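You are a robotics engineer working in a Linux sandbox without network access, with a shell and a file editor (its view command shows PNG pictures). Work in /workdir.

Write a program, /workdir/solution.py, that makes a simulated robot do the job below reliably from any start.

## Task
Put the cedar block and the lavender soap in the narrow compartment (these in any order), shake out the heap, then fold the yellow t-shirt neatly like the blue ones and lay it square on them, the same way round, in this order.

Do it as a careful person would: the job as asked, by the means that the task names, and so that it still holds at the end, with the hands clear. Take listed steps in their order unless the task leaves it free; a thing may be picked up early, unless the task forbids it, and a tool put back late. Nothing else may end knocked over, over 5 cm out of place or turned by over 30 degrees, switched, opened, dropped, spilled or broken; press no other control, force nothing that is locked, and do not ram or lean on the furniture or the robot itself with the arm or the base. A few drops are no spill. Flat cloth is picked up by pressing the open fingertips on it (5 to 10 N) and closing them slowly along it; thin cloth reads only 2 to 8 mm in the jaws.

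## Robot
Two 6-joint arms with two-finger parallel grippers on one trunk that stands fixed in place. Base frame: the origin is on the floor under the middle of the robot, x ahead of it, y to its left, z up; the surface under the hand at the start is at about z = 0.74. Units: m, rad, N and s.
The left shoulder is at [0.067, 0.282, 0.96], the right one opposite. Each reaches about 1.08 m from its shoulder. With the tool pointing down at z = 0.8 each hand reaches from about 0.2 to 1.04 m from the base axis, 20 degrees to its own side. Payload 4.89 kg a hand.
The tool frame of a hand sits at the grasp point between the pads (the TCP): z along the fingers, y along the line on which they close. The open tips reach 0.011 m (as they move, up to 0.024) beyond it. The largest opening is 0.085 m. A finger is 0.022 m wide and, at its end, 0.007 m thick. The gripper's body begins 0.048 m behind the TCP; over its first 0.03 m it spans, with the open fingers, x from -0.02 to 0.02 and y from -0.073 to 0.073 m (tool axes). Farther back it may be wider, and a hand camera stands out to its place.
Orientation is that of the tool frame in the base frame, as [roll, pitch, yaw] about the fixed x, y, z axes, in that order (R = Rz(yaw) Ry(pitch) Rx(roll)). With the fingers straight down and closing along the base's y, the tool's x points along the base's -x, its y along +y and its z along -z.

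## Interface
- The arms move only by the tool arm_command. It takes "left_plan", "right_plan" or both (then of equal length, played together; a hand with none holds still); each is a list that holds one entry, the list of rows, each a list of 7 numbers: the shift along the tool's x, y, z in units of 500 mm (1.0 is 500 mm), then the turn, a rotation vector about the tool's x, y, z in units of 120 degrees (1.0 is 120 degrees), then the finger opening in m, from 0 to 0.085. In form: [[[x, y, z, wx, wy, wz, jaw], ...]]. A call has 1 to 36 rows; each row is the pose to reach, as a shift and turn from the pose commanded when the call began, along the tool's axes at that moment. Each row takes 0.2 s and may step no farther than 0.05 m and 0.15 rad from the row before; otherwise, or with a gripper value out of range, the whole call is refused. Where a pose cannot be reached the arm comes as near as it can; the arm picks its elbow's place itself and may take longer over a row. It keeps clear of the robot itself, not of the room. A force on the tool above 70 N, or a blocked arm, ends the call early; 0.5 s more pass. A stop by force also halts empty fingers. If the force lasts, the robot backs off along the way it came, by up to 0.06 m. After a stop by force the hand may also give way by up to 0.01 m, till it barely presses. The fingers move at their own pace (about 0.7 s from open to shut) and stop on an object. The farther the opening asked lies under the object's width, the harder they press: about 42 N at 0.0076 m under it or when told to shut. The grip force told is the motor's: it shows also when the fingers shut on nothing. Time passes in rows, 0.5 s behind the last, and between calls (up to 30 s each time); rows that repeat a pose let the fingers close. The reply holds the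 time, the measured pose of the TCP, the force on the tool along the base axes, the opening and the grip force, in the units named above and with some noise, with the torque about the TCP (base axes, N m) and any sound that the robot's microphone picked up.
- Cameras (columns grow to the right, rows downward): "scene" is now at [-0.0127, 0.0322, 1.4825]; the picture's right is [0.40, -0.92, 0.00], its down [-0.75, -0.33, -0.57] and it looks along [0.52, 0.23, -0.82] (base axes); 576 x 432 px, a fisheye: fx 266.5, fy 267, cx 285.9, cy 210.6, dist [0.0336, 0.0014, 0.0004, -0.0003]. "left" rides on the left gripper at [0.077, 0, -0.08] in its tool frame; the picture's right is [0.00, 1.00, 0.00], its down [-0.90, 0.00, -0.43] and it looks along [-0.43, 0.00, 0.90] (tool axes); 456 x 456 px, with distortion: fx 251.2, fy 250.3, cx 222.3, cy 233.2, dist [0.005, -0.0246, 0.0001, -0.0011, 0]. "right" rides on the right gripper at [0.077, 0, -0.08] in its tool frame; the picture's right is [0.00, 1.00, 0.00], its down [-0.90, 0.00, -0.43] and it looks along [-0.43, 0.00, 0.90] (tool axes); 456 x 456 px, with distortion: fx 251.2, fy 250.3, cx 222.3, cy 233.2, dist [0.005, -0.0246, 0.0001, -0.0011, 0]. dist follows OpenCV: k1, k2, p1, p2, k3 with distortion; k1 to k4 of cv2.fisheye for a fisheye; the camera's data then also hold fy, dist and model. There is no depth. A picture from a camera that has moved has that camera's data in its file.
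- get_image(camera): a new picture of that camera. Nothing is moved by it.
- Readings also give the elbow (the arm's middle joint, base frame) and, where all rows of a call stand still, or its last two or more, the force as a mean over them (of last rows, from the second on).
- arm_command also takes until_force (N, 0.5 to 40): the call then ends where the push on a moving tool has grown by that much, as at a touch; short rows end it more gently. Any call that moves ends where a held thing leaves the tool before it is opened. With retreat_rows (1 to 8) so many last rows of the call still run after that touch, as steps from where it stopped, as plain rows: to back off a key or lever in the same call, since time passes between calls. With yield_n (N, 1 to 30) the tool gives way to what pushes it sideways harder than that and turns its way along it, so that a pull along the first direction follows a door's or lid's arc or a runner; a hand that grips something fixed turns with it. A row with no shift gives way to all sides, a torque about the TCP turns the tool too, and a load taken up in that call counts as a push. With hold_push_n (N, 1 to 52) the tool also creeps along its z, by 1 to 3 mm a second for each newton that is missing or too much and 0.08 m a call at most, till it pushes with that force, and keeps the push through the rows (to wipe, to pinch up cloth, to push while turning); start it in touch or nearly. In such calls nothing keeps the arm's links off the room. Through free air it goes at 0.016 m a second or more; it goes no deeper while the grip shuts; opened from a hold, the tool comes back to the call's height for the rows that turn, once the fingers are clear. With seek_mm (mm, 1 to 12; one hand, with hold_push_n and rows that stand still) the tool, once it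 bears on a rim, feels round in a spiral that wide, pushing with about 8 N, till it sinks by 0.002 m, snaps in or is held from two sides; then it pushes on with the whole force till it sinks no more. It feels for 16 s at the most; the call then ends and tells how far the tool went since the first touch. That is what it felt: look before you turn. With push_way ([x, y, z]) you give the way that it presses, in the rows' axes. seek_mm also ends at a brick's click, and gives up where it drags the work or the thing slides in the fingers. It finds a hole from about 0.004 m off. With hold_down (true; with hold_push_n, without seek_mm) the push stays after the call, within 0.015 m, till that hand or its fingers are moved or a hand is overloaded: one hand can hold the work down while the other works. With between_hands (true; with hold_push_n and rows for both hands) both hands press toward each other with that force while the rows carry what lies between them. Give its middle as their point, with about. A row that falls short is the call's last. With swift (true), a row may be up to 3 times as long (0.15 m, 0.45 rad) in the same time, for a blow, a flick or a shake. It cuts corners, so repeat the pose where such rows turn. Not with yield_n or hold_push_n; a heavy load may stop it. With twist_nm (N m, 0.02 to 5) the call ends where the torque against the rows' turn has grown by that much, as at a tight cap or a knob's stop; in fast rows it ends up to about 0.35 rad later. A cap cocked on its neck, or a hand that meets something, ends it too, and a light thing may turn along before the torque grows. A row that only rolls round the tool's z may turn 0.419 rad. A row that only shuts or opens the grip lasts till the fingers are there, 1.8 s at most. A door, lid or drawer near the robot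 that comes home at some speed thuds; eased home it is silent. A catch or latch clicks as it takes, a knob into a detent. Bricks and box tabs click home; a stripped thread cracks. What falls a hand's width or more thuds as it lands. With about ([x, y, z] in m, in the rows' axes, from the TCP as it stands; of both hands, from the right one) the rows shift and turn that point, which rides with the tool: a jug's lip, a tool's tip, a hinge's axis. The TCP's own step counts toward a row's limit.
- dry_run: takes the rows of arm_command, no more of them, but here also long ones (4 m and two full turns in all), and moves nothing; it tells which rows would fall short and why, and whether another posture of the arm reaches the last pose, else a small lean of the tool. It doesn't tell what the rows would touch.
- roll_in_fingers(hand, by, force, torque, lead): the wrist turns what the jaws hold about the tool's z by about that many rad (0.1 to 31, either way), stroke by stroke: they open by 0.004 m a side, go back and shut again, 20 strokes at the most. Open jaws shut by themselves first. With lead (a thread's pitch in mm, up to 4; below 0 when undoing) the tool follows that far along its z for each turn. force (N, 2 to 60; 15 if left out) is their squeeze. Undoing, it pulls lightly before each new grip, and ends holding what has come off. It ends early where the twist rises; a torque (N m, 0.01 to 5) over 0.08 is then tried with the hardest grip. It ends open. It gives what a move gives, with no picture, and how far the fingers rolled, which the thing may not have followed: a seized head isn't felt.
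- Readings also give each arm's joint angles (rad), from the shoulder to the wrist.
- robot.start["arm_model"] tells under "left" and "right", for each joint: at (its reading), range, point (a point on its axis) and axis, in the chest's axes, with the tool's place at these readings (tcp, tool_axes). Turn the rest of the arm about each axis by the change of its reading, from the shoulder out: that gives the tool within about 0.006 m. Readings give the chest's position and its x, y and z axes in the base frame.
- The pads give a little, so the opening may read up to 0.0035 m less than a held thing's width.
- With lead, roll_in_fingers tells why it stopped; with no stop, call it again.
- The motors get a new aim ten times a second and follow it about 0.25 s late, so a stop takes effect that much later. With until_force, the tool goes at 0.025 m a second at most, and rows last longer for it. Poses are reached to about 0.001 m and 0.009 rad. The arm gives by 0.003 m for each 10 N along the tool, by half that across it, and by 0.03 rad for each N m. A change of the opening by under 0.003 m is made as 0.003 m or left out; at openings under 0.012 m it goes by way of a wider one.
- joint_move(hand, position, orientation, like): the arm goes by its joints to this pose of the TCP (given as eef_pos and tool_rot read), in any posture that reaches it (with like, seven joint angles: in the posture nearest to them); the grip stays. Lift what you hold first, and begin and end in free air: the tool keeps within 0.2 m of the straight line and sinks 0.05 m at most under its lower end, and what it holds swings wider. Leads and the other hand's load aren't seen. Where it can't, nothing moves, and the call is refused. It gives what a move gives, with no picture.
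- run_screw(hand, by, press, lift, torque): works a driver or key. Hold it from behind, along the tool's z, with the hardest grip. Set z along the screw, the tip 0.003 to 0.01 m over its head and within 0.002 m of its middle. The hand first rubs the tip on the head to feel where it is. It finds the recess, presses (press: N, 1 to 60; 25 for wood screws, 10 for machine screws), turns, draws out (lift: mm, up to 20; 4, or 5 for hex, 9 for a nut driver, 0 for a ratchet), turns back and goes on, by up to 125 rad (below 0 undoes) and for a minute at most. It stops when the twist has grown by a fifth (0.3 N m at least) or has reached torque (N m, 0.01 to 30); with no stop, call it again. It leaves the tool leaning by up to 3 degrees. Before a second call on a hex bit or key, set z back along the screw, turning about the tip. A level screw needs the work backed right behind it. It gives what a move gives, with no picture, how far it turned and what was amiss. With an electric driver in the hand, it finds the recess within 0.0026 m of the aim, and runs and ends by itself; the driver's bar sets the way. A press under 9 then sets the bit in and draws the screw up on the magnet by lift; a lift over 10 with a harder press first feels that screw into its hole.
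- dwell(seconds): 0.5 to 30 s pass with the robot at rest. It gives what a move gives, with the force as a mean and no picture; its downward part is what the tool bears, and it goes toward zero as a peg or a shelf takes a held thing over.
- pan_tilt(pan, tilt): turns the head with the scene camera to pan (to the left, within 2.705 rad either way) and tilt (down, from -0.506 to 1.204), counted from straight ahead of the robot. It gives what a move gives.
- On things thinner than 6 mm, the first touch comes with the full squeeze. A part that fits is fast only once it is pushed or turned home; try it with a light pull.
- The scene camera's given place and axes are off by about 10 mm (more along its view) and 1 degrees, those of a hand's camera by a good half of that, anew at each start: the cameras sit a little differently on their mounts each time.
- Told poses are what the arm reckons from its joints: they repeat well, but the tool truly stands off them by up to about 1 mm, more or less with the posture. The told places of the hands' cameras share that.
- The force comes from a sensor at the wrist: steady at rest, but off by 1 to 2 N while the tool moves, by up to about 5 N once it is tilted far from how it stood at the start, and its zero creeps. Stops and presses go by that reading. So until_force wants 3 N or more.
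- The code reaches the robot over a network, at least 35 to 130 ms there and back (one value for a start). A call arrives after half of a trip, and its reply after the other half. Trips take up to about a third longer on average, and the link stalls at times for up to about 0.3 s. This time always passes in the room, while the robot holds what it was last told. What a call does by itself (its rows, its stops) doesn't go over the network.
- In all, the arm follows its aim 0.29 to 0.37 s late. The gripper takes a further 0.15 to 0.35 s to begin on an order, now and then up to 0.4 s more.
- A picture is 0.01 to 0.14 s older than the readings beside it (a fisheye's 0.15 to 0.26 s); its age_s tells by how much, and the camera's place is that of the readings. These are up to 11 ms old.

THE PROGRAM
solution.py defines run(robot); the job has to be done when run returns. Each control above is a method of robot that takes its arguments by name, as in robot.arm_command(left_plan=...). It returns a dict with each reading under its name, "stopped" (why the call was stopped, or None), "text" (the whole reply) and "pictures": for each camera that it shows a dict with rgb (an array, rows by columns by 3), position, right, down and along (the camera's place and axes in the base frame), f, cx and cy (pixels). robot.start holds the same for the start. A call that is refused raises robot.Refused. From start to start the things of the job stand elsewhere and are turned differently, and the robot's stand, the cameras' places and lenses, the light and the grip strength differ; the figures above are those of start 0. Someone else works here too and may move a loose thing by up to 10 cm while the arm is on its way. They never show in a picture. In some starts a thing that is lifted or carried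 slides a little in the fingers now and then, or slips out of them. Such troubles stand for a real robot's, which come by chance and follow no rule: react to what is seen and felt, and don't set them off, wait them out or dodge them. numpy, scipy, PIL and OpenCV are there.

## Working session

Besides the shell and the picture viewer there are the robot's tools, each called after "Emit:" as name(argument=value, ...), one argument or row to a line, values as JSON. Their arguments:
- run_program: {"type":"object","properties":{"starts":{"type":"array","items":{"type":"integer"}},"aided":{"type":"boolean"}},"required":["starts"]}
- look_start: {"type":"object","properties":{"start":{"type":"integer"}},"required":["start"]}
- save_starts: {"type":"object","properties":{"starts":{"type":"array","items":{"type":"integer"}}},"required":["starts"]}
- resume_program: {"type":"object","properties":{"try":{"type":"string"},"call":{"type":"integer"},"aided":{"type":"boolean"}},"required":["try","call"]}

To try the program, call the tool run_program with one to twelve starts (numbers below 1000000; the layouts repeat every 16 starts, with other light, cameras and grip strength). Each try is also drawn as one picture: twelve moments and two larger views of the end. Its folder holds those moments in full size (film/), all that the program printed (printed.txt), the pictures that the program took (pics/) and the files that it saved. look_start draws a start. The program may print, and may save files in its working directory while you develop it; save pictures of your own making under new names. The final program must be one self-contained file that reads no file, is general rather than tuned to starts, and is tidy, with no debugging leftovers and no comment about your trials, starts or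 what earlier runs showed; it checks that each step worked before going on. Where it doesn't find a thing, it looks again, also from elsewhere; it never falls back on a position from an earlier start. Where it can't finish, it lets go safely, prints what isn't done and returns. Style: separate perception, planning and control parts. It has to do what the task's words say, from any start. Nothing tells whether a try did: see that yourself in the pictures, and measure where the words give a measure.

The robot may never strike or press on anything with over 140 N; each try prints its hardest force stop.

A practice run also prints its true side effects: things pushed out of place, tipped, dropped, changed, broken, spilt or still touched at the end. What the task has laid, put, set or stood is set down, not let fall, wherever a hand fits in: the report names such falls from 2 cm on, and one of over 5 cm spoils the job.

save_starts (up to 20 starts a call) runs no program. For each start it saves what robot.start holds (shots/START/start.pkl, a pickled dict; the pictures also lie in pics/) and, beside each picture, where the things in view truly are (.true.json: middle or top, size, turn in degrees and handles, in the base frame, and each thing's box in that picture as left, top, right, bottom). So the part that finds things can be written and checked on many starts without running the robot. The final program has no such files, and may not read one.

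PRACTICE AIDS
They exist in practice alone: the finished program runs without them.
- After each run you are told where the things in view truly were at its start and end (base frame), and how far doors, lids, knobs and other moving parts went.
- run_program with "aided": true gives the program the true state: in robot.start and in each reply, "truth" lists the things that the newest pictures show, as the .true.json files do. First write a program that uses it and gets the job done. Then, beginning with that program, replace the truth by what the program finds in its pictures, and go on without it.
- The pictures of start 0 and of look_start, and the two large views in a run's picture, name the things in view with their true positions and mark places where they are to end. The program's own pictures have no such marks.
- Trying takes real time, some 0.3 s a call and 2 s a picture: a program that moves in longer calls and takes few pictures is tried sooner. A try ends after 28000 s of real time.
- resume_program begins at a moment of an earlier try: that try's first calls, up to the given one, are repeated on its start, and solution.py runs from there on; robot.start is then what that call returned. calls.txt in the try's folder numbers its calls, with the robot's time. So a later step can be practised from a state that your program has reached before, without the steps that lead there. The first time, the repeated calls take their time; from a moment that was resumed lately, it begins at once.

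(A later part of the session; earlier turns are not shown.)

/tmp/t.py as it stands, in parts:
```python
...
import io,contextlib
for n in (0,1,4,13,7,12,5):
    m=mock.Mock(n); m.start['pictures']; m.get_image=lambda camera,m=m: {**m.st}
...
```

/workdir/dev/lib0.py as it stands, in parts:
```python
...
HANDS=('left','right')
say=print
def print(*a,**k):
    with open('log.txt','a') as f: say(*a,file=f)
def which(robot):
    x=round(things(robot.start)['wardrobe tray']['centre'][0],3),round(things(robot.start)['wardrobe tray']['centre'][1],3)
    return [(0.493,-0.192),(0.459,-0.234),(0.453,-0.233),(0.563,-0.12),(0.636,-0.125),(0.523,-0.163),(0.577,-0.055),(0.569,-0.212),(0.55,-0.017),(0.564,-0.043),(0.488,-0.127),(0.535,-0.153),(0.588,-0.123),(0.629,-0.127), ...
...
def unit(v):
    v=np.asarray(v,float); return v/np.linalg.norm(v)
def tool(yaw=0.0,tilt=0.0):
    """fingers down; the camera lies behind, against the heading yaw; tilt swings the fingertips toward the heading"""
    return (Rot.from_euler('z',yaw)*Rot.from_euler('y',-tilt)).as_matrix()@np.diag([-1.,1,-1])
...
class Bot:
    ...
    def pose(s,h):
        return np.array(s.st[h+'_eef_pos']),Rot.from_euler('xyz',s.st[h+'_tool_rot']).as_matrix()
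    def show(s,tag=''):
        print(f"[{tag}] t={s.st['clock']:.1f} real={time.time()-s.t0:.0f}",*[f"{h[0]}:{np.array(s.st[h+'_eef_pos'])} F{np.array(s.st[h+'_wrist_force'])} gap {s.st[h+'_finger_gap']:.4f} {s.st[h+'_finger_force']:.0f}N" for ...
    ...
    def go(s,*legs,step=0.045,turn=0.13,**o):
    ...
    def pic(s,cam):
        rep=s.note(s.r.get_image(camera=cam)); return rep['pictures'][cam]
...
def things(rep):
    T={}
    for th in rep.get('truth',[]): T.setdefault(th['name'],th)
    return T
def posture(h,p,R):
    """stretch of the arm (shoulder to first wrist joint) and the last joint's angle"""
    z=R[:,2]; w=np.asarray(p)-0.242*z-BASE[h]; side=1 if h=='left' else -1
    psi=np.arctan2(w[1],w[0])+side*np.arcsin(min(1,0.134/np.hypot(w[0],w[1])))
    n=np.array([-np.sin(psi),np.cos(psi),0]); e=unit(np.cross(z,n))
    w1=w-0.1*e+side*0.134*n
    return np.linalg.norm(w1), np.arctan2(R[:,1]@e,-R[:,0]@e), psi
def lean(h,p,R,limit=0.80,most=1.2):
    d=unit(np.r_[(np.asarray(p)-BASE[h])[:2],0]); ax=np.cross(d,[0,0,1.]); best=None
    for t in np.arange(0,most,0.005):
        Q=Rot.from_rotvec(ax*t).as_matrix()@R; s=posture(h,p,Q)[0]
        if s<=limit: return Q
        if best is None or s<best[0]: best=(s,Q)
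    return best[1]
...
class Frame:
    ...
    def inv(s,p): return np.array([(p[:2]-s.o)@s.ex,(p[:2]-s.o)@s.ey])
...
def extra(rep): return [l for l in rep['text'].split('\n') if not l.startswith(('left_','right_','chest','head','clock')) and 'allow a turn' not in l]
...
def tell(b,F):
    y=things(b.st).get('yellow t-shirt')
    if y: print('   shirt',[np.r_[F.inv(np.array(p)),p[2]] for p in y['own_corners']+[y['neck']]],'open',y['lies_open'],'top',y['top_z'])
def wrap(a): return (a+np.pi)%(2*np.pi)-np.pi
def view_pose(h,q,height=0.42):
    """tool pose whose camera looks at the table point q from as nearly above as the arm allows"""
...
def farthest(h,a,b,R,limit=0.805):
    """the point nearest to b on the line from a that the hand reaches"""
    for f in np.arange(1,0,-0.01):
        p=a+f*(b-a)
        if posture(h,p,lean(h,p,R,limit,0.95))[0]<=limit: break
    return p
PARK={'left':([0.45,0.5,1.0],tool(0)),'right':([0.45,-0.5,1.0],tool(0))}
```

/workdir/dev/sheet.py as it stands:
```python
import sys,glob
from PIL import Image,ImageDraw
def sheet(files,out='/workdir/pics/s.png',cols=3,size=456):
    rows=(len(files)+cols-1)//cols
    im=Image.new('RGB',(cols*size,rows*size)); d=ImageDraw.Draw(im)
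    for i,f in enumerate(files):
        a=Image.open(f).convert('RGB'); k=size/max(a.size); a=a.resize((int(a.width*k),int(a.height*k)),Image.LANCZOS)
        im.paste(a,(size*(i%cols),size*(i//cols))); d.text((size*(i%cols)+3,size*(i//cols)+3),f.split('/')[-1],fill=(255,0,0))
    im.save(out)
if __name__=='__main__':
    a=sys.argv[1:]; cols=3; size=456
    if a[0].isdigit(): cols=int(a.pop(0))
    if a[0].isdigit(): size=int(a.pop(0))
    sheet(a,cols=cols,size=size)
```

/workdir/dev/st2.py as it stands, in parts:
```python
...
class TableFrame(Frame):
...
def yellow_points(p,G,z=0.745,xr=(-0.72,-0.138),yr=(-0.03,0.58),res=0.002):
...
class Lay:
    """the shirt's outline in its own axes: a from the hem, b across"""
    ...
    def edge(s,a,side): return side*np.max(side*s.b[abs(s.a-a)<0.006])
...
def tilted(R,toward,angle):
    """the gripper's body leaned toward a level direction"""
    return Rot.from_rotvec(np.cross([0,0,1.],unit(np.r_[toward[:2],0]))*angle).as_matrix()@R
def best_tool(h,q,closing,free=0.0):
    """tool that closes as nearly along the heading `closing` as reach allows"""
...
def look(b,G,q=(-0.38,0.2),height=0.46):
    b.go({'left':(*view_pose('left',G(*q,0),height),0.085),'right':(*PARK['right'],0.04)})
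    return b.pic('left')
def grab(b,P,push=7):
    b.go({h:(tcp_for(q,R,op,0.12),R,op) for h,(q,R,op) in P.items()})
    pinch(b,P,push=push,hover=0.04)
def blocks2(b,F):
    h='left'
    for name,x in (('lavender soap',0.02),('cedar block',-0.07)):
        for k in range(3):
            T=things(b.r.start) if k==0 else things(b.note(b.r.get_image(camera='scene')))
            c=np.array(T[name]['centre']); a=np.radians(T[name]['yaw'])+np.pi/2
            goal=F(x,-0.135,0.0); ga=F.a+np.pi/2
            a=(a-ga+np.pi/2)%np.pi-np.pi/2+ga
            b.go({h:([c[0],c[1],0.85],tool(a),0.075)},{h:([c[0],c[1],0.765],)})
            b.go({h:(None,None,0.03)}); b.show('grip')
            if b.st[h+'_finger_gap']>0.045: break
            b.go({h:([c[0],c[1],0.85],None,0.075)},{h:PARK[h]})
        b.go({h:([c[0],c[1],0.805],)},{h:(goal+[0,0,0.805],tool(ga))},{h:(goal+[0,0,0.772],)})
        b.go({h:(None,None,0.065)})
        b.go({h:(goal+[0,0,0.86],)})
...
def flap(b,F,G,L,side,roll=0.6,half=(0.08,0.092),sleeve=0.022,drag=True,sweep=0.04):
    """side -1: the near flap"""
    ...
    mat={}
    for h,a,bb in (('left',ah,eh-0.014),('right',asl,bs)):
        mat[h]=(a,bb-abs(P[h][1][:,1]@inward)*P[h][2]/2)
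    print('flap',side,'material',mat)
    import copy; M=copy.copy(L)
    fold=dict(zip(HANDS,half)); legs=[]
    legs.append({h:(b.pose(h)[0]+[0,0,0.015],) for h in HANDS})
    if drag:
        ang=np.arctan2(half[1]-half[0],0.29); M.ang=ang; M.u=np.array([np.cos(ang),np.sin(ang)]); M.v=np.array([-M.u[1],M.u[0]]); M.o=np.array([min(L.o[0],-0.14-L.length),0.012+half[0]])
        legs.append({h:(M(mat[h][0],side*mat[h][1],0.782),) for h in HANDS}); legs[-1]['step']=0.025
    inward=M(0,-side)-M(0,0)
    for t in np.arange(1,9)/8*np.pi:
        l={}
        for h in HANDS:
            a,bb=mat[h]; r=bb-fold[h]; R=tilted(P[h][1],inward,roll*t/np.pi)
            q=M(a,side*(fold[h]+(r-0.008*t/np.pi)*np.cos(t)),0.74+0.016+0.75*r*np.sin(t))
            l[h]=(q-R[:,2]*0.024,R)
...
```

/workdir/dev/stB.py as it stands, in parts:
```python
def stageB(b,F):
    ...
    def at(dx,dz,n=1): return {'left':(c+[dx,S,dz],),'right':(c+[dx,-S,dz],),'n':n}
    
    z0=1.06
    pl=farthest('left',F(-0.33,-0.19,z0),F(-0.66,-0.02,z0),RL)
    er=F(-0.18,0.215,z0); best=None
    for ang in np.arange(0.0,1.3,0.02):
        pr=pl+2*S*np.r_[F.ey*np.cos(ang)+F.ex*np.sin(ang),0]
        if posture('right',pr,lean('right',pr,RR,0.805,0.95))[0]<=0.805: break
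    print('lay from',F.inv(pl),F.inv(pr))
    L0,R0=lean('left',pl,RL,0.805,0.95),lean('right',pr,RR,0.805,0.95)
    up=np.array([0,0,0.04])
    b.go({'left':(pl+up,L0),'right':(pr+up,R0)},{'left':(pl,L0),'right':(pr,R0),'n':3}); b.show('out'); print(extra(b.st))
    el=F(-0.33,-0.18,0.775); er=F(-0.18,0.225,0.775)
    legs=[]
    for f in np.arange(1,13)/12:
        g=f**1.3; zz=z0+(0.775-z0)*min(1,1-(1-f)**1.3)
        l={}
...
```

Emit:
run_program(
  starts=[4],
  aided=true,
)

```text
start 4: the program ran to its end; ended at 5 s after 72 calls; force stops 0; side effects: none; picture: runs/009_start4/film.png
truly, at the start (base frame, m): cedar block middle [0.781, 0.162, 0.75], turned -173.0 degrees; narrow compartment top [0.539, -0.03, 0.745], turned -134.0 degrees; lavender soap middle [0.656, 0.116, 0.75], turned -107.0 degrees; yellow t-shirt middle [0.897, 0.095, 0.772], its own corners (two of the hem, then the upper outer ends) [[0.847, 0.156, 0.741], [0.896, 0.103, 0.741], [0.847, -0.003, 0.741], [0.927, 0.185, 0.741]], the middle of its top edge [0.929, 0.014, 0.745], 21% lying open; folded blue t-shirt middle [0.656, -0.142, 0.776], turned -134.0 degrees; wardrobe tray middle [0.636, -0.125, 0.755], turned -134.0 degrees; folded blue t-shirt middle [0.659, -0.151, 0.755], turned -135.0 degrees
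truly, at the end (base frame, m): cedar block middle [0.781, 0.162, 0.75], turned -173.0 degrees; narrow compartment top [0.539, -0.03, 0.745], turned -134.0 degrees; lavender soap middle [0.656, 0.116, 0.75], turned -107.0 degrees; yellow t-shirt middle [0.897, 0.095, 0.772], its own corners (two of the hem, then the upper outer ends) [[0.847, 0.156, 0.741], [0.896, 0.103, 0.741], [0.847, -0.003, 0.741], [0.927, 0.185, 0.741]], the middle of its top edge [0.929, 0.014, 0.745], 21% lying open; folded blue t-shirt middle [0.656, -0.142, 0.776], turned -134.0 degrees; wardrobe tray middle [0.636, -0.125, 0.755], turned -134.0 degrees; folded blue t-shirt middle [0.659, -0.151, 0.755], turned -135.0 degrees
```

```bash
cd /workdir; head -c 1500 runs/009_start4/log.txt; echo; echo; tail -n +2 runs/009_start4/log.txt | sed 's/array//g' | cut -c1-230 | head -24
```

```text
{'stopped': None, 'text': 'every row is in reach', 'every row is in reach': '', 'truth': [{'name': 'cedar block', 'centre': [0.781, 0.162, 0.75], 'size': [0.05, 0.032, 0.02], 'yaw': -173.0, 'tilt': 0, 'foot_top_z': [0.74, 0.76]}, {'name': 'narrow compartment', 'top': [0.539, -0.03, 0.745], 'size': [0.25, 0.052], 'yaw': -134.0}, {'name': 'lavender soap', 'centre': [0.656, 0.116, 0.75], 'size': [0.052, 0.034, 0.02], 'yaw': -107.0, 'tilt': 0, 'foot_top_z': [0.74, 0.76]}, {'name': 'yellow t-shirt', 'centre': [0.897, 0.095, 0.772], 'corners': [[0.935, 0.211, 0.743], [0.879, 0.206, 0.744], [0.831, -0.013, 0.748], [0.921, -0.011, 0.742]], 'top_z': 0.851, 'own_corners': [[0.847, 0.156, 0.741], [0.896, 0.103, 0.741], [0.847, -0.003, 0.741], [0.927, 0.185, 0.741]], 'lies_open': 0.21, 'neck': [0.929, 0.014, 0.745]}, {'name': 'folded blue t-shirt', 'centre': [0.656, -0.142, 0.776], 'size': [0.189, 0.229, 0.021], 'yaw':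 -134.0, 'tilt': 0, 'foot_top_z': [0.766, 0.787]}, {'name': 'wardrobe tray', 'centre': [0.636, -0.125, 0.755], 'size': [0.27, 0.34, 0.03], 'yaw': -134.0, 'tilt': 0, 'foot_top_z': [0.74, 0.77]}, {'name': 'folded blue t-shirt', 'centre': [0.659, -0.151, 0.755], 'size': [0.189, 0.229, 0.021], 'yaw': -135.0, 'tilt': 0, 'foot_top_z': [0.743, 0.767]}], 'pictures': {}}
pick 0 0 0 0 [array([0.55, 0.55]), array([ 0.72, -1.92])] every row is in reach
pick 0 0 0.15 0.15 [array([0.51, 0.57]), array([ 0.73, -1.97])] every row is in reach
pick 0 0 0.3 0.3 [array([0.47, 0.6 ]), array([ 0.

pick 0 0 0 0 [([0.55, 0.55]), ([ 0.72, -1.92])] every row is in reach
pick 0 0 0.15 0.15 [([0.51, 0.57]), ([ 0.73, -1.97])] every row is in reach
pick 0 0 0.3 0.3 [([0.47, 0.6 ]), ([ 0.74, -2.02])] every row is in reach
pick 0 0 0.45 0.45 [([0.43, 0.61]), ([ 0.75, -2.09])] every row is in reach
pick 0 0 0.5 0 [([0.42, 0.61]), ([ 0.72, -1.92])] every row is in reach
pick 0 0 0 0.5 [([0.55, 0.55]), ([ 0.76, -2.11])] every row is in reach
pick 0 1 0 0 [([0.55, 0.55]), ([0.72, 1.22])] every row is in reach
pick 0 1 0.15 0.15 [([0.51, 0.57]), ([0.73, 1.17])] every row is in reach
pick 0 1 0.3 0.3 [([0.47, 0.6 ]), ([0.74, 1.12])] every row is in reach
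pick 0 1 0.45 0.45 [([0.43, 0.61]), ([0.75, 1.05])] every row is in reach
pick 0 1 0.5 0 [([0.42, 0.61]), ([0.72, 1.22])] every row is in reach
pick 0 1 0 0.5 [([0.55, 0.55]), ([0.76, 1.03])] every row is in reach
pick 1 0 0 0 [([ 0.55, -2.6 ]), ([ 0.72, -1.92])] every row is in reach
pick 1 0 0.15 0.15 [([ 0.51, -2.57]), ([ 0.73, -1.97])] every row is in reach
pick 1 0 0.3 0.3 [([ 0.47, -2.55]), ([ 0.74, -2.02])] every row is in reach
pick 1 0 0.45 0.45 [([ 0.43, -2.53]), ([ 0.75, -2.09])] every row is in reach
pick 1 0 0.5 0 [([ 0.42, -2.53]), ([ 0.72, -1.92])] every row is in reach
pick 1 0 0 0.5 [([ 0.55, -2.6 ]), ([ 0.76, -2.11])] every row is in reach
mid 0 0 0 0 [([0.76, 1.23]), ([ 0.76, -1.24])] every row is in reach
mid 0 0 0.15 0.15 [([0.75, 1.28]), ([ 0.74, -1.29])] every row is in reach
mid 0 0 0.3 0.3 [([0.72, 1.33]), ([ 0.72, -1.34])] every row is in reach
mid 0 0 0.45 0.45 [([0.7 , 1.38]), ([ 0.7 , -1.39])] every row is in reach
mid 0 0 0.5 0 [([0.7 , 1.39]), ([ 0.76, -1.24])] every row is in reach
mid 0 0 0 0.5 [([0.76, 1.23]), ([ 0.69, -1.41])] every row is in reach
```

```bash
cd /workdir; grep -v 'every row is in reach' runs/009_start4/log.txt | sed 's/array//g' | cut -c1-330 | head -8; cd dev; cat > e7.py <<'E'
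def run(robot):
    b=Bot(robot); T=things(robot.start); F=Frame(T); k=which(robot); G=TableFrame(F,k)
    def pair(c,a,d,ll,lr,z,flipl=0,flipr=0,op=0.045):
        v=np.array([np.cos(a),np.sin(a),0]); c=np.r_[c[:2],z]
        RL=tilted(tool(wrap(a+flipl*np.pi)),-v,ll); RR=tilted(tool(wrap(a+np.pi+flipr*np.pi)),v,lr)
        return {'left':(c-v*d/2-RL[:,2]*0.02,RL,op),'right':(c+v*d/2-RR[:,2]*0.02,RR,op)}
    def gap():
        t=[b.pose(h)[0]+b.pose(h)[1][:,2]*0.02 for h in HANDS]; return np.linalg.norm(t[0]-t[1])
    for name,c,a,z in (('pick',G(-0.19,0.105,0),G.a+np.pi/2,0.93),('mid',G(-0.1,0.15,0),G.a+np.pi/4,1.2),('pile',F(0,0.12,0),F.a,0.90),('near',F(0,-0.1,0),F.a,1.0)):
        for ll,lr in ((0,0),(0.15,0.15),(0.3,0.3),(0.45,0.45),(0.5,0),(0,0.5)):
            b.go(pair(c,wrap(a),0.26,ll,lr,z))
            b.go(pair(c,wrap(a),0.11,ll,lr,z),step=0.012)
            print(name,ll,lr,'tips %.3f'%gap(),[np.round(posture(h,*b.pose(h))[:2],2).tolist() for h in HANDS],extra(b.st))
        b.pic('scene')
        b.go(pair(c,wrap(a),0.26,0.3,0.3,z))
E
cat lib0.py stB.py st2.py e7.py > ../solution.py
```

```text
pile 0 0 0 0 [([0.83, 1.8 ]), ([ 0.56, -0.76])] left hand would fall short: row 1 (row 1: joint 3 at its end (1 is at the shoulder); short by 0.019 m and 0.087 rad; no clear posture reaches the last pose from here; it does with the tool turned by [-0.367, -0.384, 0.0] rad about the base axes)
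pile 0 0 0.15 0.15 [([0.84, 1.85]), ([ 0.52, -0.8 ])] left hand would fall short: row 1 (row 1: joint 3 at its end (1 is at the shoulder); short by 0.023 m and 0.105 rad; no clear posture reaches the last pose from here; it does with the tool turned by [-0.367, -0.367, 0.087] rad about the base axes)
pile 0 0 0.3 0.3 [([0.84, 1.9 ]), ([ 0.49, -0.83])] left hand would fall short: row 1 (row 1: joint 3 at its end (1 is at the shoulder); short by 0.027 m and 0.122 rad; no clear posture reaches the last pose from here; it does with the tool turned by [0.017, -0.506, 0.105] rad about the base axes)
pile 0 0 0.45 0.45 [([0.85, 1.96]), ([ 0.45, -0.85])] left hand would fall short: row 1 (row 1: joint 3 at its end (1 is at the shoulder); short by 0.032 m and 0.14 rad; no clear posture reaches the last pose from here; it does with the tool turned by [0.035, -0.489, 0.157] rad about the base axes)
pile 0 0 0.5 0 [([0.85, 1.98]), ([ 0.56, -0.76])] left hand would fall short: row 1 (row 1: joint 3 at its end (1 is at the shoulder); short by 0.033 m and 0.157 rad; no clear posture reaches the last pose from here; it does with the tool turned by [0.035, -0.489, 0.175] rad about the base axes)
pile 0 0 0 0.5 [([0.83, 1.8 ]), ([ 0.44, -0.86])] left hand would fall short: row 1 (row 1: joint 3 at its end (1 is at the shoulder); short by 0.019 m and 0.087 rad; no clear posture reaches the last pose from here; it does with the tool turned by [-0.367, -0.384, 0.0] rad about the base axes)
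pile 0 1 0 0 [([0.83, 1.8 ]), ([0.56, 2.38])] left hand would fall short: row 1 (row 1: joint 3 at its end (1 is at the shoulder); short by 0.019 m and 0.087 rad; no clear posture reaches the last pose from here; it does with the tool turned by [-0.367, -0.384, 0.0] rad about the base axes)
pile 0 1 0.15 0.15 [([0.84, 1.85]), ([0.52, 2.34])] left hand would fall short: row 1 (row 1: joint 3 at its end (1 is at the shoulder); short by 0.023 m and 0.105 rad; no clear posture reaches the last pose from here; it does with the tool turned by [-0.367, -0.367, 0.087] rad about the base axes)
```

Emit:
run_program(
  starts=[4,1],
  aided=true,
)

```text
start 4: the program ran to its end; ended at 102 s after 56 calls; force stops 0; side effects: none; picture: runs/010_start4/film.png
truly, at the start (base frame, m): cedar block middle [0.781, 0.162, 0.75], turned -173.0 degrees; narrow compartment top [0.539, -0.03, 0.745], turned -134.0 degrees; lavender soap middle [0.656, 0.116, 0.75], turned -107.0 degrees; yellow t-shirt middle [0.897, 0.095, 0.772], its own corners (two of the hem, then the upper outer ends) [[0.847, 0.156, 0.741], [0.896, 0.103, 0.741], [0.847, -0.003, 0.741], [0.927, 0.185, 0.741]], the middle of its top edge [0.929, 0.014, 0.745], 21% lying open; folded blue t-shirt middle [0.656, -0.142, 0.776], turned -134.0 degrees; wardrobe tray middle [0.636, -0.125, 0.755], turned -134.0 degrees; folded blue t-shirt middle [0.659, -0.151, 0.755], turned -135.0 degrees
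truly, at the end (base frame, m): cedar block middle [0.781, 0.162, 0.75], turned -173.0 degrees; narrow compartment top [0.539, -0.03, 0.745], turned -134.0 degrees; lavender soap middle [0.656, 0.116, 0.75], turned -107.0 degrees; yellow t-shirt middle [0.897, 0.095, 0.772], its own corners (two of the hem, then the upper outer ends) [[0.847, 0.156, 0.741], [0.896, 0.103, 0.741], [0.847, -0.003, 0.741], [0.927, 0.185, 0.741]], the middle of its top edge [0.929, 0.014, 0.745], 21% lying open; folded blue t-shirt middle [0.656, -0.142, 0.776], turned -134.0 degrees; wardrobe tray middle [0.636, -0.125, 0.755], turned -134.0 degrees; folded blue t-shirt middle [0.659, -0.151, 0.755], turned -135.0 degrees

start 1: the program ran to its end; ended at 99 s after 56 calls; force stops 0; side effects: none; picture: runs/010_start1/film.png
truly, at the start (base frame, m): cedar block middle [0.611, 0.071, 0.75], turned -70.0 degrees; narrow compartment top [0.366, -0.137, 0.745], turned -136.0 degrees; lavender soap middle [0.49, 0.037, 0.75], turned 25.0 degrees; yellow t-shirt middle [0.725, -0.038, 0.772], its own corners (two of the hem, then the upper outer ends) [[0.666, 0.014, 0.741], [0.723, -0.031, 0.741], [0.69, -0.143, 0.741], [0.74, 0.055, 0.741]], the middle of its top edge [0.768, -0.114, 0.745], 20% lying open; folded blue t-shirt middle [0.479, -0.252, 0.776], turned -136.0 degrees; folded blue t-shirt middle [0.48, -0.262, 0.755], turned -137.0 degrees; wardrobe tray middle [0.459, -0.234, 0.755], turned -136.0 degrees; battery pack middle [0.972, -0.454, 0.807], turned -42.0 degrees
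truly, at the end (base frame, m): cedar block middle [0.611, 0.071, 0.75], turned -70.0 degrees; narrow compartment top [0.366, -0.137, 0.745], turned -136.0 degrees; lavender soap middle [0.49, 0.037, 0.75], turned 25.0 degrees; yellow t-shirt middle [0.725, -0.038, 0.772], its own corners (two of the hem, then the upper outer ends) [[0.666, 0.014, 0.741], [0.723, -0.031, 0.741], [0.69, -0.143, 0.741], [0.74, 0.055, 0.741]], the middle of its top edge [0.768, -0.114, 0.745], 20% lying open; folded blue t-shirt middle [0.479, -0.252, 0.776], turned -136.0 degrees; wardrobe tray middle [0.459, -0.234, 0.755], turned -136.0 degrees; folded blue t-shirt middle [0.48, -0.262, 0.755], turned -137.0 degrees
```

```bash
cd /workdir; cut -c1-200 runs/010_start4/log.txt runs/010_start1/log.txt; python3 dev/sheet.py 3 480 runs/010_start4/pics/*_scene.png
```

```text
pick 0 0 tips 0.110 [[0.59, 0.53], [0.74, -1.9]] []
pick 0.15 0.15 tips 0.110 [[0.55, 0.56], [0.75, -1.94]] []
pick 0.3 0.3 tips 0.110 [[0.51, 0.58], [0.76, -2.0]] []
pick 0.45 0.45 tips 0.111 [[0.47, 0.59], [0.76, -2.07]] []
pick 0.5 0 tips 0.110 [[0.46, 0.6], [0.74, -1.9]] []
pick 0 0.5 tips 0.111 [[0.59, 0.53], [0.77, -2.1]] []
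mid 0 0 tips 0.110 [[0.77, 1.21], [0.77, -1.22]] []
mid 0.15 0.15 tips 0.110 [[0.75, 1.26], [0.75, -1.26]] []
mid 0.3 0.3 tips 0.110 [[0.73, 1.31], [0.73, -1.32]] []
mid 0.45 0.45 tips 0.110 [[0.71, 1.35], [0.7, -1.37]] []
mid 0.5 0 tips 0.109 [[0.7, 1.37], [0.77, -1.22]] []
mid 0 0.5 tips 0.110 [[0.77, 1.21], [0.7, -1.38]] []
pile 0 0 tips 0.111 [[0.81, 1.79], [0.57, -0.74]] []
pile 0.15 0.15 tips 0.111 [[0.81, 1.83], [0.53, -0.78]] []
pile 0.3 0.3 tips 0.111 [[0.81, 1.89], [0.5, -0.81]] []
pile 0.45 0.45 tips 0.111 [[0.81, 1.95], [0.46, -0.83]] []
pile 0.5 0 tips 0.110 [[0.81, 1.98], [0.57, -0.74]] []
pile 0 0.5 tips 0.111 [[0.81, 1.79], [0.45, -0.84]] []
near 0 0 tips 0.110 [[0.66, 1.85], [0.54, -0.43]] []
near 0.15 0.15 tips 0.110 [[0.66, 1.91], [0.5, -0.46]] []
near 0.3 0.3 tips 0.110 [[0.67, 1.97], [0.46, -0.48]] []
near 0.45 0.45 tips 0.109 [[0.67, 2.05], [0.42, -0.49]] []
near 0.5 0 tips 0.110 [[0.68, 2.08], [0.54, -0.43]] []
near 0 0.5 tips 0.111 [[0.66, 1.85], [0.4, -0.5]] []
pick 0 0 tips 0.110 [[0.51, 0.26], [0.55, -1.94]] []
pick 0.15 0.15 tips 0.111 [[0.47, 0.28], [0.56, -2.0]] []
pick 0.3 0.3 tips 0.110 [[0.43, 0.29], [0.57, -2.07]] []
pick 0.45 0.45 tips 0.110 [[0.38, 0.29], [0.58, -2.15]] []
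pick 0.5 0 tips 0.110 [[0.37, 0.29], [0.55, -1.94]] []
pick 0 0.5 tips 0.109 [[0.51, 0.26], [0.58, -2.18]] []
mid 0 0 tips 0.109 [[0.72, 0.94], [0.63, -1.3]] []
mid 0.15 0.15 tips 0.110 [[0.69, 0.98], [0.61, -1.38]] []
mid 0.3 0.3 tips 0.109 [[0.66, 1.03], [0.59, -1.46]] []
mid 0.45 0.45 tips 0.110 [[0.63, 1.06], [0.58, -1.55]] []
mid 0.5 0 tips 0.110 [[0.62, 1.08], [0.63, -1.3]] []
mid 0 0.5 tips 0.109 [[0.72, 0.93], [0.57, -1.58]] []
pile 0 0 tips 0.110 [[0.79, 1.6], [0.38, -0.93]] []
pile 0.15 0.15 tips 0.111 [[0.78, 1.64], [0.35, -1.01]] []
pile 0.3 0.3 tips 0.111 [[0.78, 1.69], [0.32, -1.08]] []
pile 0.45 0.45 tips 0.110 [[0.78, 1.75], [0.29, -1.15]] []
pile 0.5 0 tips 0.109 [[0.78, 1.77], [0.38, -0.94]] []
pile 0 0.5 tips 0.110 [[0.79, 1.6], [0.28, -1.2]] []
near 0 0 tips 0.110 [[0.62, 1.61], [0.39, -0.5]] []
near 0.15 0.15 tips 0.110 [[0.62, 1.67], [0.35, -0.55]] []
near 0.3 0.3 tips 0.111 [[0.61, 1.73], [0.31, -0.62]] []
near 0.45 0.45 tips 0.110 [[0.61, 1.8], [0.27, -0.69]] []
near 0.5 0 tips 0.111 [[0.6, 1.84], [0.39, -0.5]] []
near 0 0.5 tips 0.110 [[0.62, 1.6], [0.26, -0.72]] []
```

```bash
cd /workdir; for s in 0 14 12 4; do echo $s; grep -e '   lay' -e '^flap' runs/008_start$s/log.txt | head -5 | sed 's/np.float64//g; s/ 0\./ ./g; s/-0\./-./g' | sed -E 's/([0-9]\.[0-9]{3})[0-9]+/\1/g; s/( \.[0-9]{3})[0-9]+/\1/g'| cut -c1-250; done
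```

```text
0
   lay both hem [-.591  .199] ang 14.3 width .306 length .413 area .128 near [-.147 -.152 -.153 -.153 -.155 -.157 -.202 -.223 -.181 -.102] far [0.152 .153 .153 .154 .155 .157 .192 .195 .178 .135]
flap -1 material {'left': (0.035, (0.117)), 'right': ((0.303), (0.174))}
   lay far hem [-.602  .09 ] ang 6.4 width .234 length .425 area .101 near [-.055 -.063 -.07  -.078 -.082 -.084 -.083 -.084 -.084 -.088] far [0.117 .161 .161 .16  .16  .161 .214 .244 .216 .162]
flap 1 material {'left': (0.035, (0.126)), 'right': ((0.308), (0.190))}
   lay both hem [-.61   .091] ang 4.1 width .158 length .430 area .070 near [-.069 -.072 -.075 -.084 -.087 -.091 -.092 -.095 -.098 -.105] far [0.064 .069 .076 .081 .085 .087 .088 .088 .089 .086]
14
   lay both hem [-.583  .214] ang 8.7 width .299 length .407 area .124 near [-.145 -.151 -.15  -.151 -.15  -.149 -.19  -.205 -.15  -.066] far [0.149 .15  .15  .15  .15  .15  .2   .224 .192 .155]
flap -1 material {'left': (0.035, (0.115)), 'right': ((0.299), (0.141))}
   lay far hem [-.592  .075] ang 11.6 width .237 length .419 area .104 near [-.053 -.057 -.072 -.082 -.091 -.095 -.096 -.105 -.115 -.084] far [0.161 .161 .161 .161 .161 .161 .218 .241 .21  .161]
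flap 1 material {'left': (0.035, (0.127)), 'right': ((0.310), (0.168))}
   lay both hem [-.605  .082] ang 7.3 width .167 length .428 area .072 near [-.074 -.072 -.08  -.086 -.089 -.092 -.091 -.092 -.101 -.103] far [0.067 .074 .081 .085 .089 .094 .097 .098 .099 .1  ]
12
   lay both hem [-.596  .159] ang 9.8 width .317 length .426 area .137 near [-.156 -.159 -.16  -.159 -.158 -.157 -.169 -.21  -.203 -.102] far [0.163 .16  .159 .158 .16  .162 .215 .234 .223 .167]
flap -1 material {'left': (0.035, (0.124)), 'right': ((0.316), (0.166))}
   lay far hem [-.605  .101] ang 5.1 width .247 length .435 area .109 near [-.078 -.079 -.087 -.088 -.088 -.087 -.085 -.084 -.09  -.095 -.056] far [0.162 .161 .161 .16  .16  .164 .206 .231 .222 .168 .101]
flap 1 material {'left': (0.035, (0.134)), 'right': ((0.317), (0.181))}
   lay both hem [-.614  .088] ang 7.2 width .180 length .449 area .082 near [-.079 -.081 -.088 -.092 -.094 -.099 -.102 -.107 -.116 -.125 -.097] far [0.078 .085 .088 .093 .096 .098 .099 .098 .091 .084 .077]
4
   lay both hem [-.579  .153] ang 6.9 width .314 length .423 area .124 near [-.156 -.16  -.159 -.156 -.152 -.147 -.143 -.19  -.2   -.126] far [0.155 .158 .16  .157 .153 .142 .154 .161 .165 .14 ]
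flap -1 material {'left': (0.035, (0.124)), 'right': ((0.326), (0.153))}
   lay far hem [-.589  .099] ang 8.7 width .260 length .439 area .112 near [-.079 -.088 -.096 -.102 -.108 -.115 -.121 -.127 -.129 -.126 -.063] far [0.157 .159 .161 .161 .16  .161 .163 .17  .175 .166 .101]
flap 1 material {'left': (0.035, (0.133)), 'right': ((0.308), (0.130))}
   lay both hem [-.592  .075] ang 9.6 width .173 length .444 area .077 near [-.079 -.083 -.087 -.088 -.093 -.098 -.102 -.109 -.112 -.111 -.057] far [0.07  .078 .085 .088 .089 .09  .099 .1   .103 .089 .089]
```

```bash
cd /workdir/dev; cat > st3.py <<'E'
def blocks2(b,F):
    h='left'
    for name,x in (('lavender soap',0.03),('cedar block',-0.07)):
        for k in range(4):
            b.go({h:(b.pose(h)[0]*[1,1,0]+[0,0,0.95],None,0.075)}); b.pic('scene'); c=np.array(things(b.st)[name]['centre'])
            if c[2]>0.752 and k: break
            goal=F(x,-0.135,0.0); ga=F.a+np.pi/2
            for j in range(2):
                T=things(b.st); c=np.array(T[name]['centre']); a=np.radians(T[name]['yaw'])+np.pi/2; a=(a-ga+np.pi/2)%np.pi-np.pi/2+ga
                b.go({h:([c[0],c[1],0.85-0.04*j],tool(a),0.075)}); b.pic(h)
            if np.linalg.norm(np.array(things(b.st)[name]['centre'])-c)>0.004: continue
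            b.go({h:([c[0],c[1],0.765],)},until_force=8)
            b.go({h:(None,None,0.03)}); b.show('grip')
            if b.st[h+'_finger_gap']<0.045: continue
            if b.go({h:([c[0],c[1],0.805],)},{h:(goal+[0,0,0.805],tool(ga))},{h:(goal+[0,0,0.772],)})['stopped']: continue
            b.go({h:(None,None,0.065)})
            b.go({h:(goal+[0,0,0.86],)}); break
def stageC3(b,F,G,tilt=-0.13,dz=0.05,hemop=0.04,ah=0.03):
    y=things(b.st)['yellow t-shirt']; oc=np.array(y['own_corners'])
    hem,sl,sr=oc[0],oc[3],oc[2]
    across=unit(np.r_[(sr-sl)[:2],0]); up=np.array([across[1],-across[0],0])
    qh=hem+0.008*across+ah*up
    qs,op=sl+0.03*across-0.036*up,0.03
    cl=np.arctan2(across[1],across[0])
    grab(b,{'left':(qh,best_tool('left',qh,cl),hemop),'right':(qs,best_tool('right',qs,cl),op)})
    RL,RR=tool(0.2),tool(0.6)
    span=0.325-ah; xl=-0.565+ah; zl=1.06
    run=np.sqrt(span**2-tilt**2)
    pr=G(-0.22,0.02,1.18); pl=G(-0.22-run,0.02,1.18-tilt)
    TL,TR=lean('left',pl+[0,0,0.1],RL,0.805),lean('right',pr+[0,0,0.1],RR,0.805)
    b.go({h:(b.pose(h)[0]+[0,0,0.08],) for h in HANDS},{'left':(pl,TL),'right':(pr,TR)}); b.show('lift')
    def at(d,n=1): return {'left':(pl+d,),'right':(pr+d,),'n':n}
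    u=np.array([0,0,0.10])
    b.go(at(u),at(0*u),at(u),at(0*u),at(u),at(0*u),at(0*u,2),step=0.14,swift=True); b.show('shake')
    b.pic('scene'); tell(b,F)
    sL=farthest('left',G(xl,0.03,zl),G(xl,0.40,zl),RL); ys=G.inv(sL)[1]; print('lay from',ys)
    ye=max(0.03,ys-0.32); skew=np.clip(0.06-ye,0,0.02)-0.01
    def both(y,z,n=1,f=1.0): return {'left':(G(xl,y,z),RL),'right':(G(xl+np.sqrt(span**2-(dz*f)**2),y+skew+0.04*f**3,z+dz*f),RR),'n':n}
    b.go(both(0.1,zl+0.1),both(ys,zl+0.08),both(ys,zl+0.02,3),*[both(ys+(ye-ys)*f,zl+(0.775-zl)*f,1,1-f) for f in np.arange(0,11)/10])
    b.show('laid'); print(extra(b.st))
    b.go({h:(None,None,0.045) for h in HANDS}); b.show('open')
    b.go({h:(b.pose(h)[0]+np.r_[-G.ey*0.02,0.01],None,0.045) for h in HANDS},{h:(b.pose(h)[0]+np.r_[-G.ey*0.02,0.08],) for h in HANDS})
    p=look(b,G); tell(b,F); return p
def zlay(b,F,G,L,op=0.045,inside=0.016,roll=0.0,spread=0.066,hemy=0.10,lead=0.02):
    pile=things(b.r.start)['folded blue t-shirt']; c=np.array(pile['centre']); pa=np.radians(pile['yaw'])
    ex=np.array([np.cos(pa),np.sin(pa),0]); ey=np.array([-np.sin(pa),np.cos(pa),0])
    A=np.arange(0.03,L.length-0.07,0.01); mid=[(L.edge(a,1)+L.edge(a,-1))/2 for a in A]; k,m0=np.polyfit(A,mid,1)
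    ang=np.arctan(k); u=unit(L(1,k)-L(0,0)); v=np.array([-u[1],u[0],0]); o=L(0,m0)
    a,bb=L.a*np.cos(ang)+(L.b-m0)*np.sin(ang),-L.a*np.sin(ang)+(L.b-m0)*np.cos(ang)
    tops=[a[abs(bb-s*spread)<0.006].max() for s in (-1,1)]; ap=np.mean(tops)-inside; print('tops',tops,a.max(),'skew',ang)
    hd=np.arctan2(v[1],v[0]); side={'left':-1,'right':1}
    def R(h,hd,t=0.0):
        w=np.array([np.cos(hd),np.sin(hd),0])
        return tilted(tilted(tool(wrap(hd+(np.pi if h=='right' else 0))),side[h]*w,0.1),[-w[1],w[0]],t)
    grab(b,{h:(o+ap*u+side[h]*spread*v,R(h,hd),op) for h in HANDS})
    ell=ap-op/2
    def hold(p,hd,t=0.0,n=1):
        w=np.array([np.cos(hd),np.sin(hd),0]); l={'n':n}
        for h in HANDS:
            q=p+side[h]*spread*w; Q=R(h,hd,t)
            for it in range(3): Q2=lean(h,q-(Q if it==0 else Q2)[:,2]*0.024,Q,0.808)
            l[h]=(q-Q2[:,2]*0.024,Q2)
        return l
    p0=o+ap*u; top=0.787
    def at(y,z): return np.r_[(c+ey*y)[:2],top+z]
    up=np.r_[p0[:2],top+ell+0.03]-u*0.06; turn=wrap(pa-hd); legs=[hold(p0+[0,0,0.78],hd),hold(np.r_[up[:2],1.0],hd),hold(up,hd)]
    legs+=[hold(up+f*(at(hemy,ell+0.03)-up),hd+f*turn) for f in np.arange(1,15)/14]
    b.go(*legs,hold(at(hemy,ell+0.03),pa,0,5)); b.show('hang'); b.pic('scene'); tell(b,F)
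    yf=-0.112; ye=0.114-(a.max()-ell); r=ye-yf
    legs=[hold(at(hemy+(yf-lead-hemy)*f,ell+0.005+(r-ell)*f),pa) for f in np.arange(0,9)/8]
    b.go(*legs); b.show('half'); b.pic('scene'); tell(b,F)
    legs=[hold(at(yf-lead*(1-t/(np.pi/2))**2+r*np.sin(t)**1.2,0.028+(r-0.028)*np.cos(t)),pa,roll*t/(np.pi/2)) for t in np.arange(1,11)/10*np.pi/2*0.9999]
    b.go(*legs); b.show('laid'); print(extra(b.st))
    b.go({h:(None,None,0.04) for h in HANDS}); b.show('open')
    b.go({h:(b.pose(h)[0]+ey*0.035+[0,0,0.003],None,0.04) for h in HANDS},{h:(b.pose(h)[0]+ey*0.035+[0,0,0.08],) for h in HANDS},{'left':(F(-0.25,-0.1,1.0),),'right':(F(0.2,0,1.0),)})
    b.go({'left':(*view_pose('left',c,0.36),0.085),'right':PARK['right']}); b.pic('left'); b.pic('scene'); tell(b,F)
E
sed -i 's/-0.14-L.length/-0.165-L.length/' st2.py
cat > e8.py <<'E'
def run(robot):
    b=Bot(robot); T=things(robot.start); F=Frame(T); k=which(robot); G=TableFrame(F,k)
    C,Z={0:({},{}),1:(dict(tilt=-0.07),dict(op=0.035,inside=0.012)),2:(dict(dz=0.08),dict(roll=0.5)),10:(dict(ah=0.015),dict(roll=0.5,op=0.035,inside=0.012)),
       14:(dict(tilt=-0.07,dz=0.03),dict(op=0.055,inside=0.02)),15:(dict(ah=0.045),dict(lead=0.04)),5:(dict(hemop=0.03),dict(spread=0.075)),11:({},dict(spread=0.058)),
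       4:(dict(ah=0.045),{}),13:({},dict(op=0.035,inside=0.012)),7:(dict(dz=0.08),dict(lead=0.0)),8:({},{})}[k]
    D=dict(half=(0.096,0.092))
    try:
        stageB(b,F)
        p=stageC3(b,F,G,**C)
        L=Lay(yellow_points(p,G),G)
        if L.length<0.39: return
        p=flap(b,F,G,L,-1,**D)
        L=Lay(yellow_points(p,G),G,'far')
        p=flap(b,F,G,L,1,drag=False,**D)
        L=Lay(yellow_points(p,G),G)
        zlay(b,F,G,L,**Z)
    except Exception:
        import traceback; print(traceback.format_exc()); say('EXC')
E
cat lib0.py stB.py st2.py st3.py e8.py > ../solution.py; sed -i 's/for n in (0,1,4,13,7,12,5)/for n in (0,1,4,13,7,8,5,2)/' /tmp/t.py; python3 /tmp/t.py
```

```text
   lay both hem [-0.58   0.237] ang -1.9 width 0.319 length 0.426 area 0.1386 near [-0.155 -0.159 -0.16  -0.16  -0.159 -0.16  -0.188 -0.211 -0.21  -0.159] far [0.16  0.159 0.16  0.16  0.159 0.16  0.196 0.217 0.196 0.155]
0 137 ['lay from [-0.66 -0.02] [-0.454  0.357]', 'lay from 0.40000000000000013'] 
1 138 ['lay from [-0.66 -0.02] [-0.493  0.376]', 'lay from 0.4'] 
4 143 ['lay from [-0.66 -0.02] [-0.329  0.254]', 'lay from 0.3371000000000001'] 
13 141 ['lay from [-0.66 -0.02] [-0.334  0.261]', 'lay from 0.3222999999999998'] 
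7 142 ['lay from [-0.66 -0.02] [-0.396  0.32 ]', 'lay from 0.37410000000000004'] 
8 147 ['lay from [-0.66 -0.02] [-0.37   0.298]', 'lay from 0.39999999999999997'] 
5 142 ['lay from [-0.66 -0.02] [-0.424  0.34 ]', 'lay from 0.4000000000000001'] 
2 136 ['lay from [-0.66 -0.02] [-0.501  0.379]', 'lay from 0.39999999999999997'] 
```

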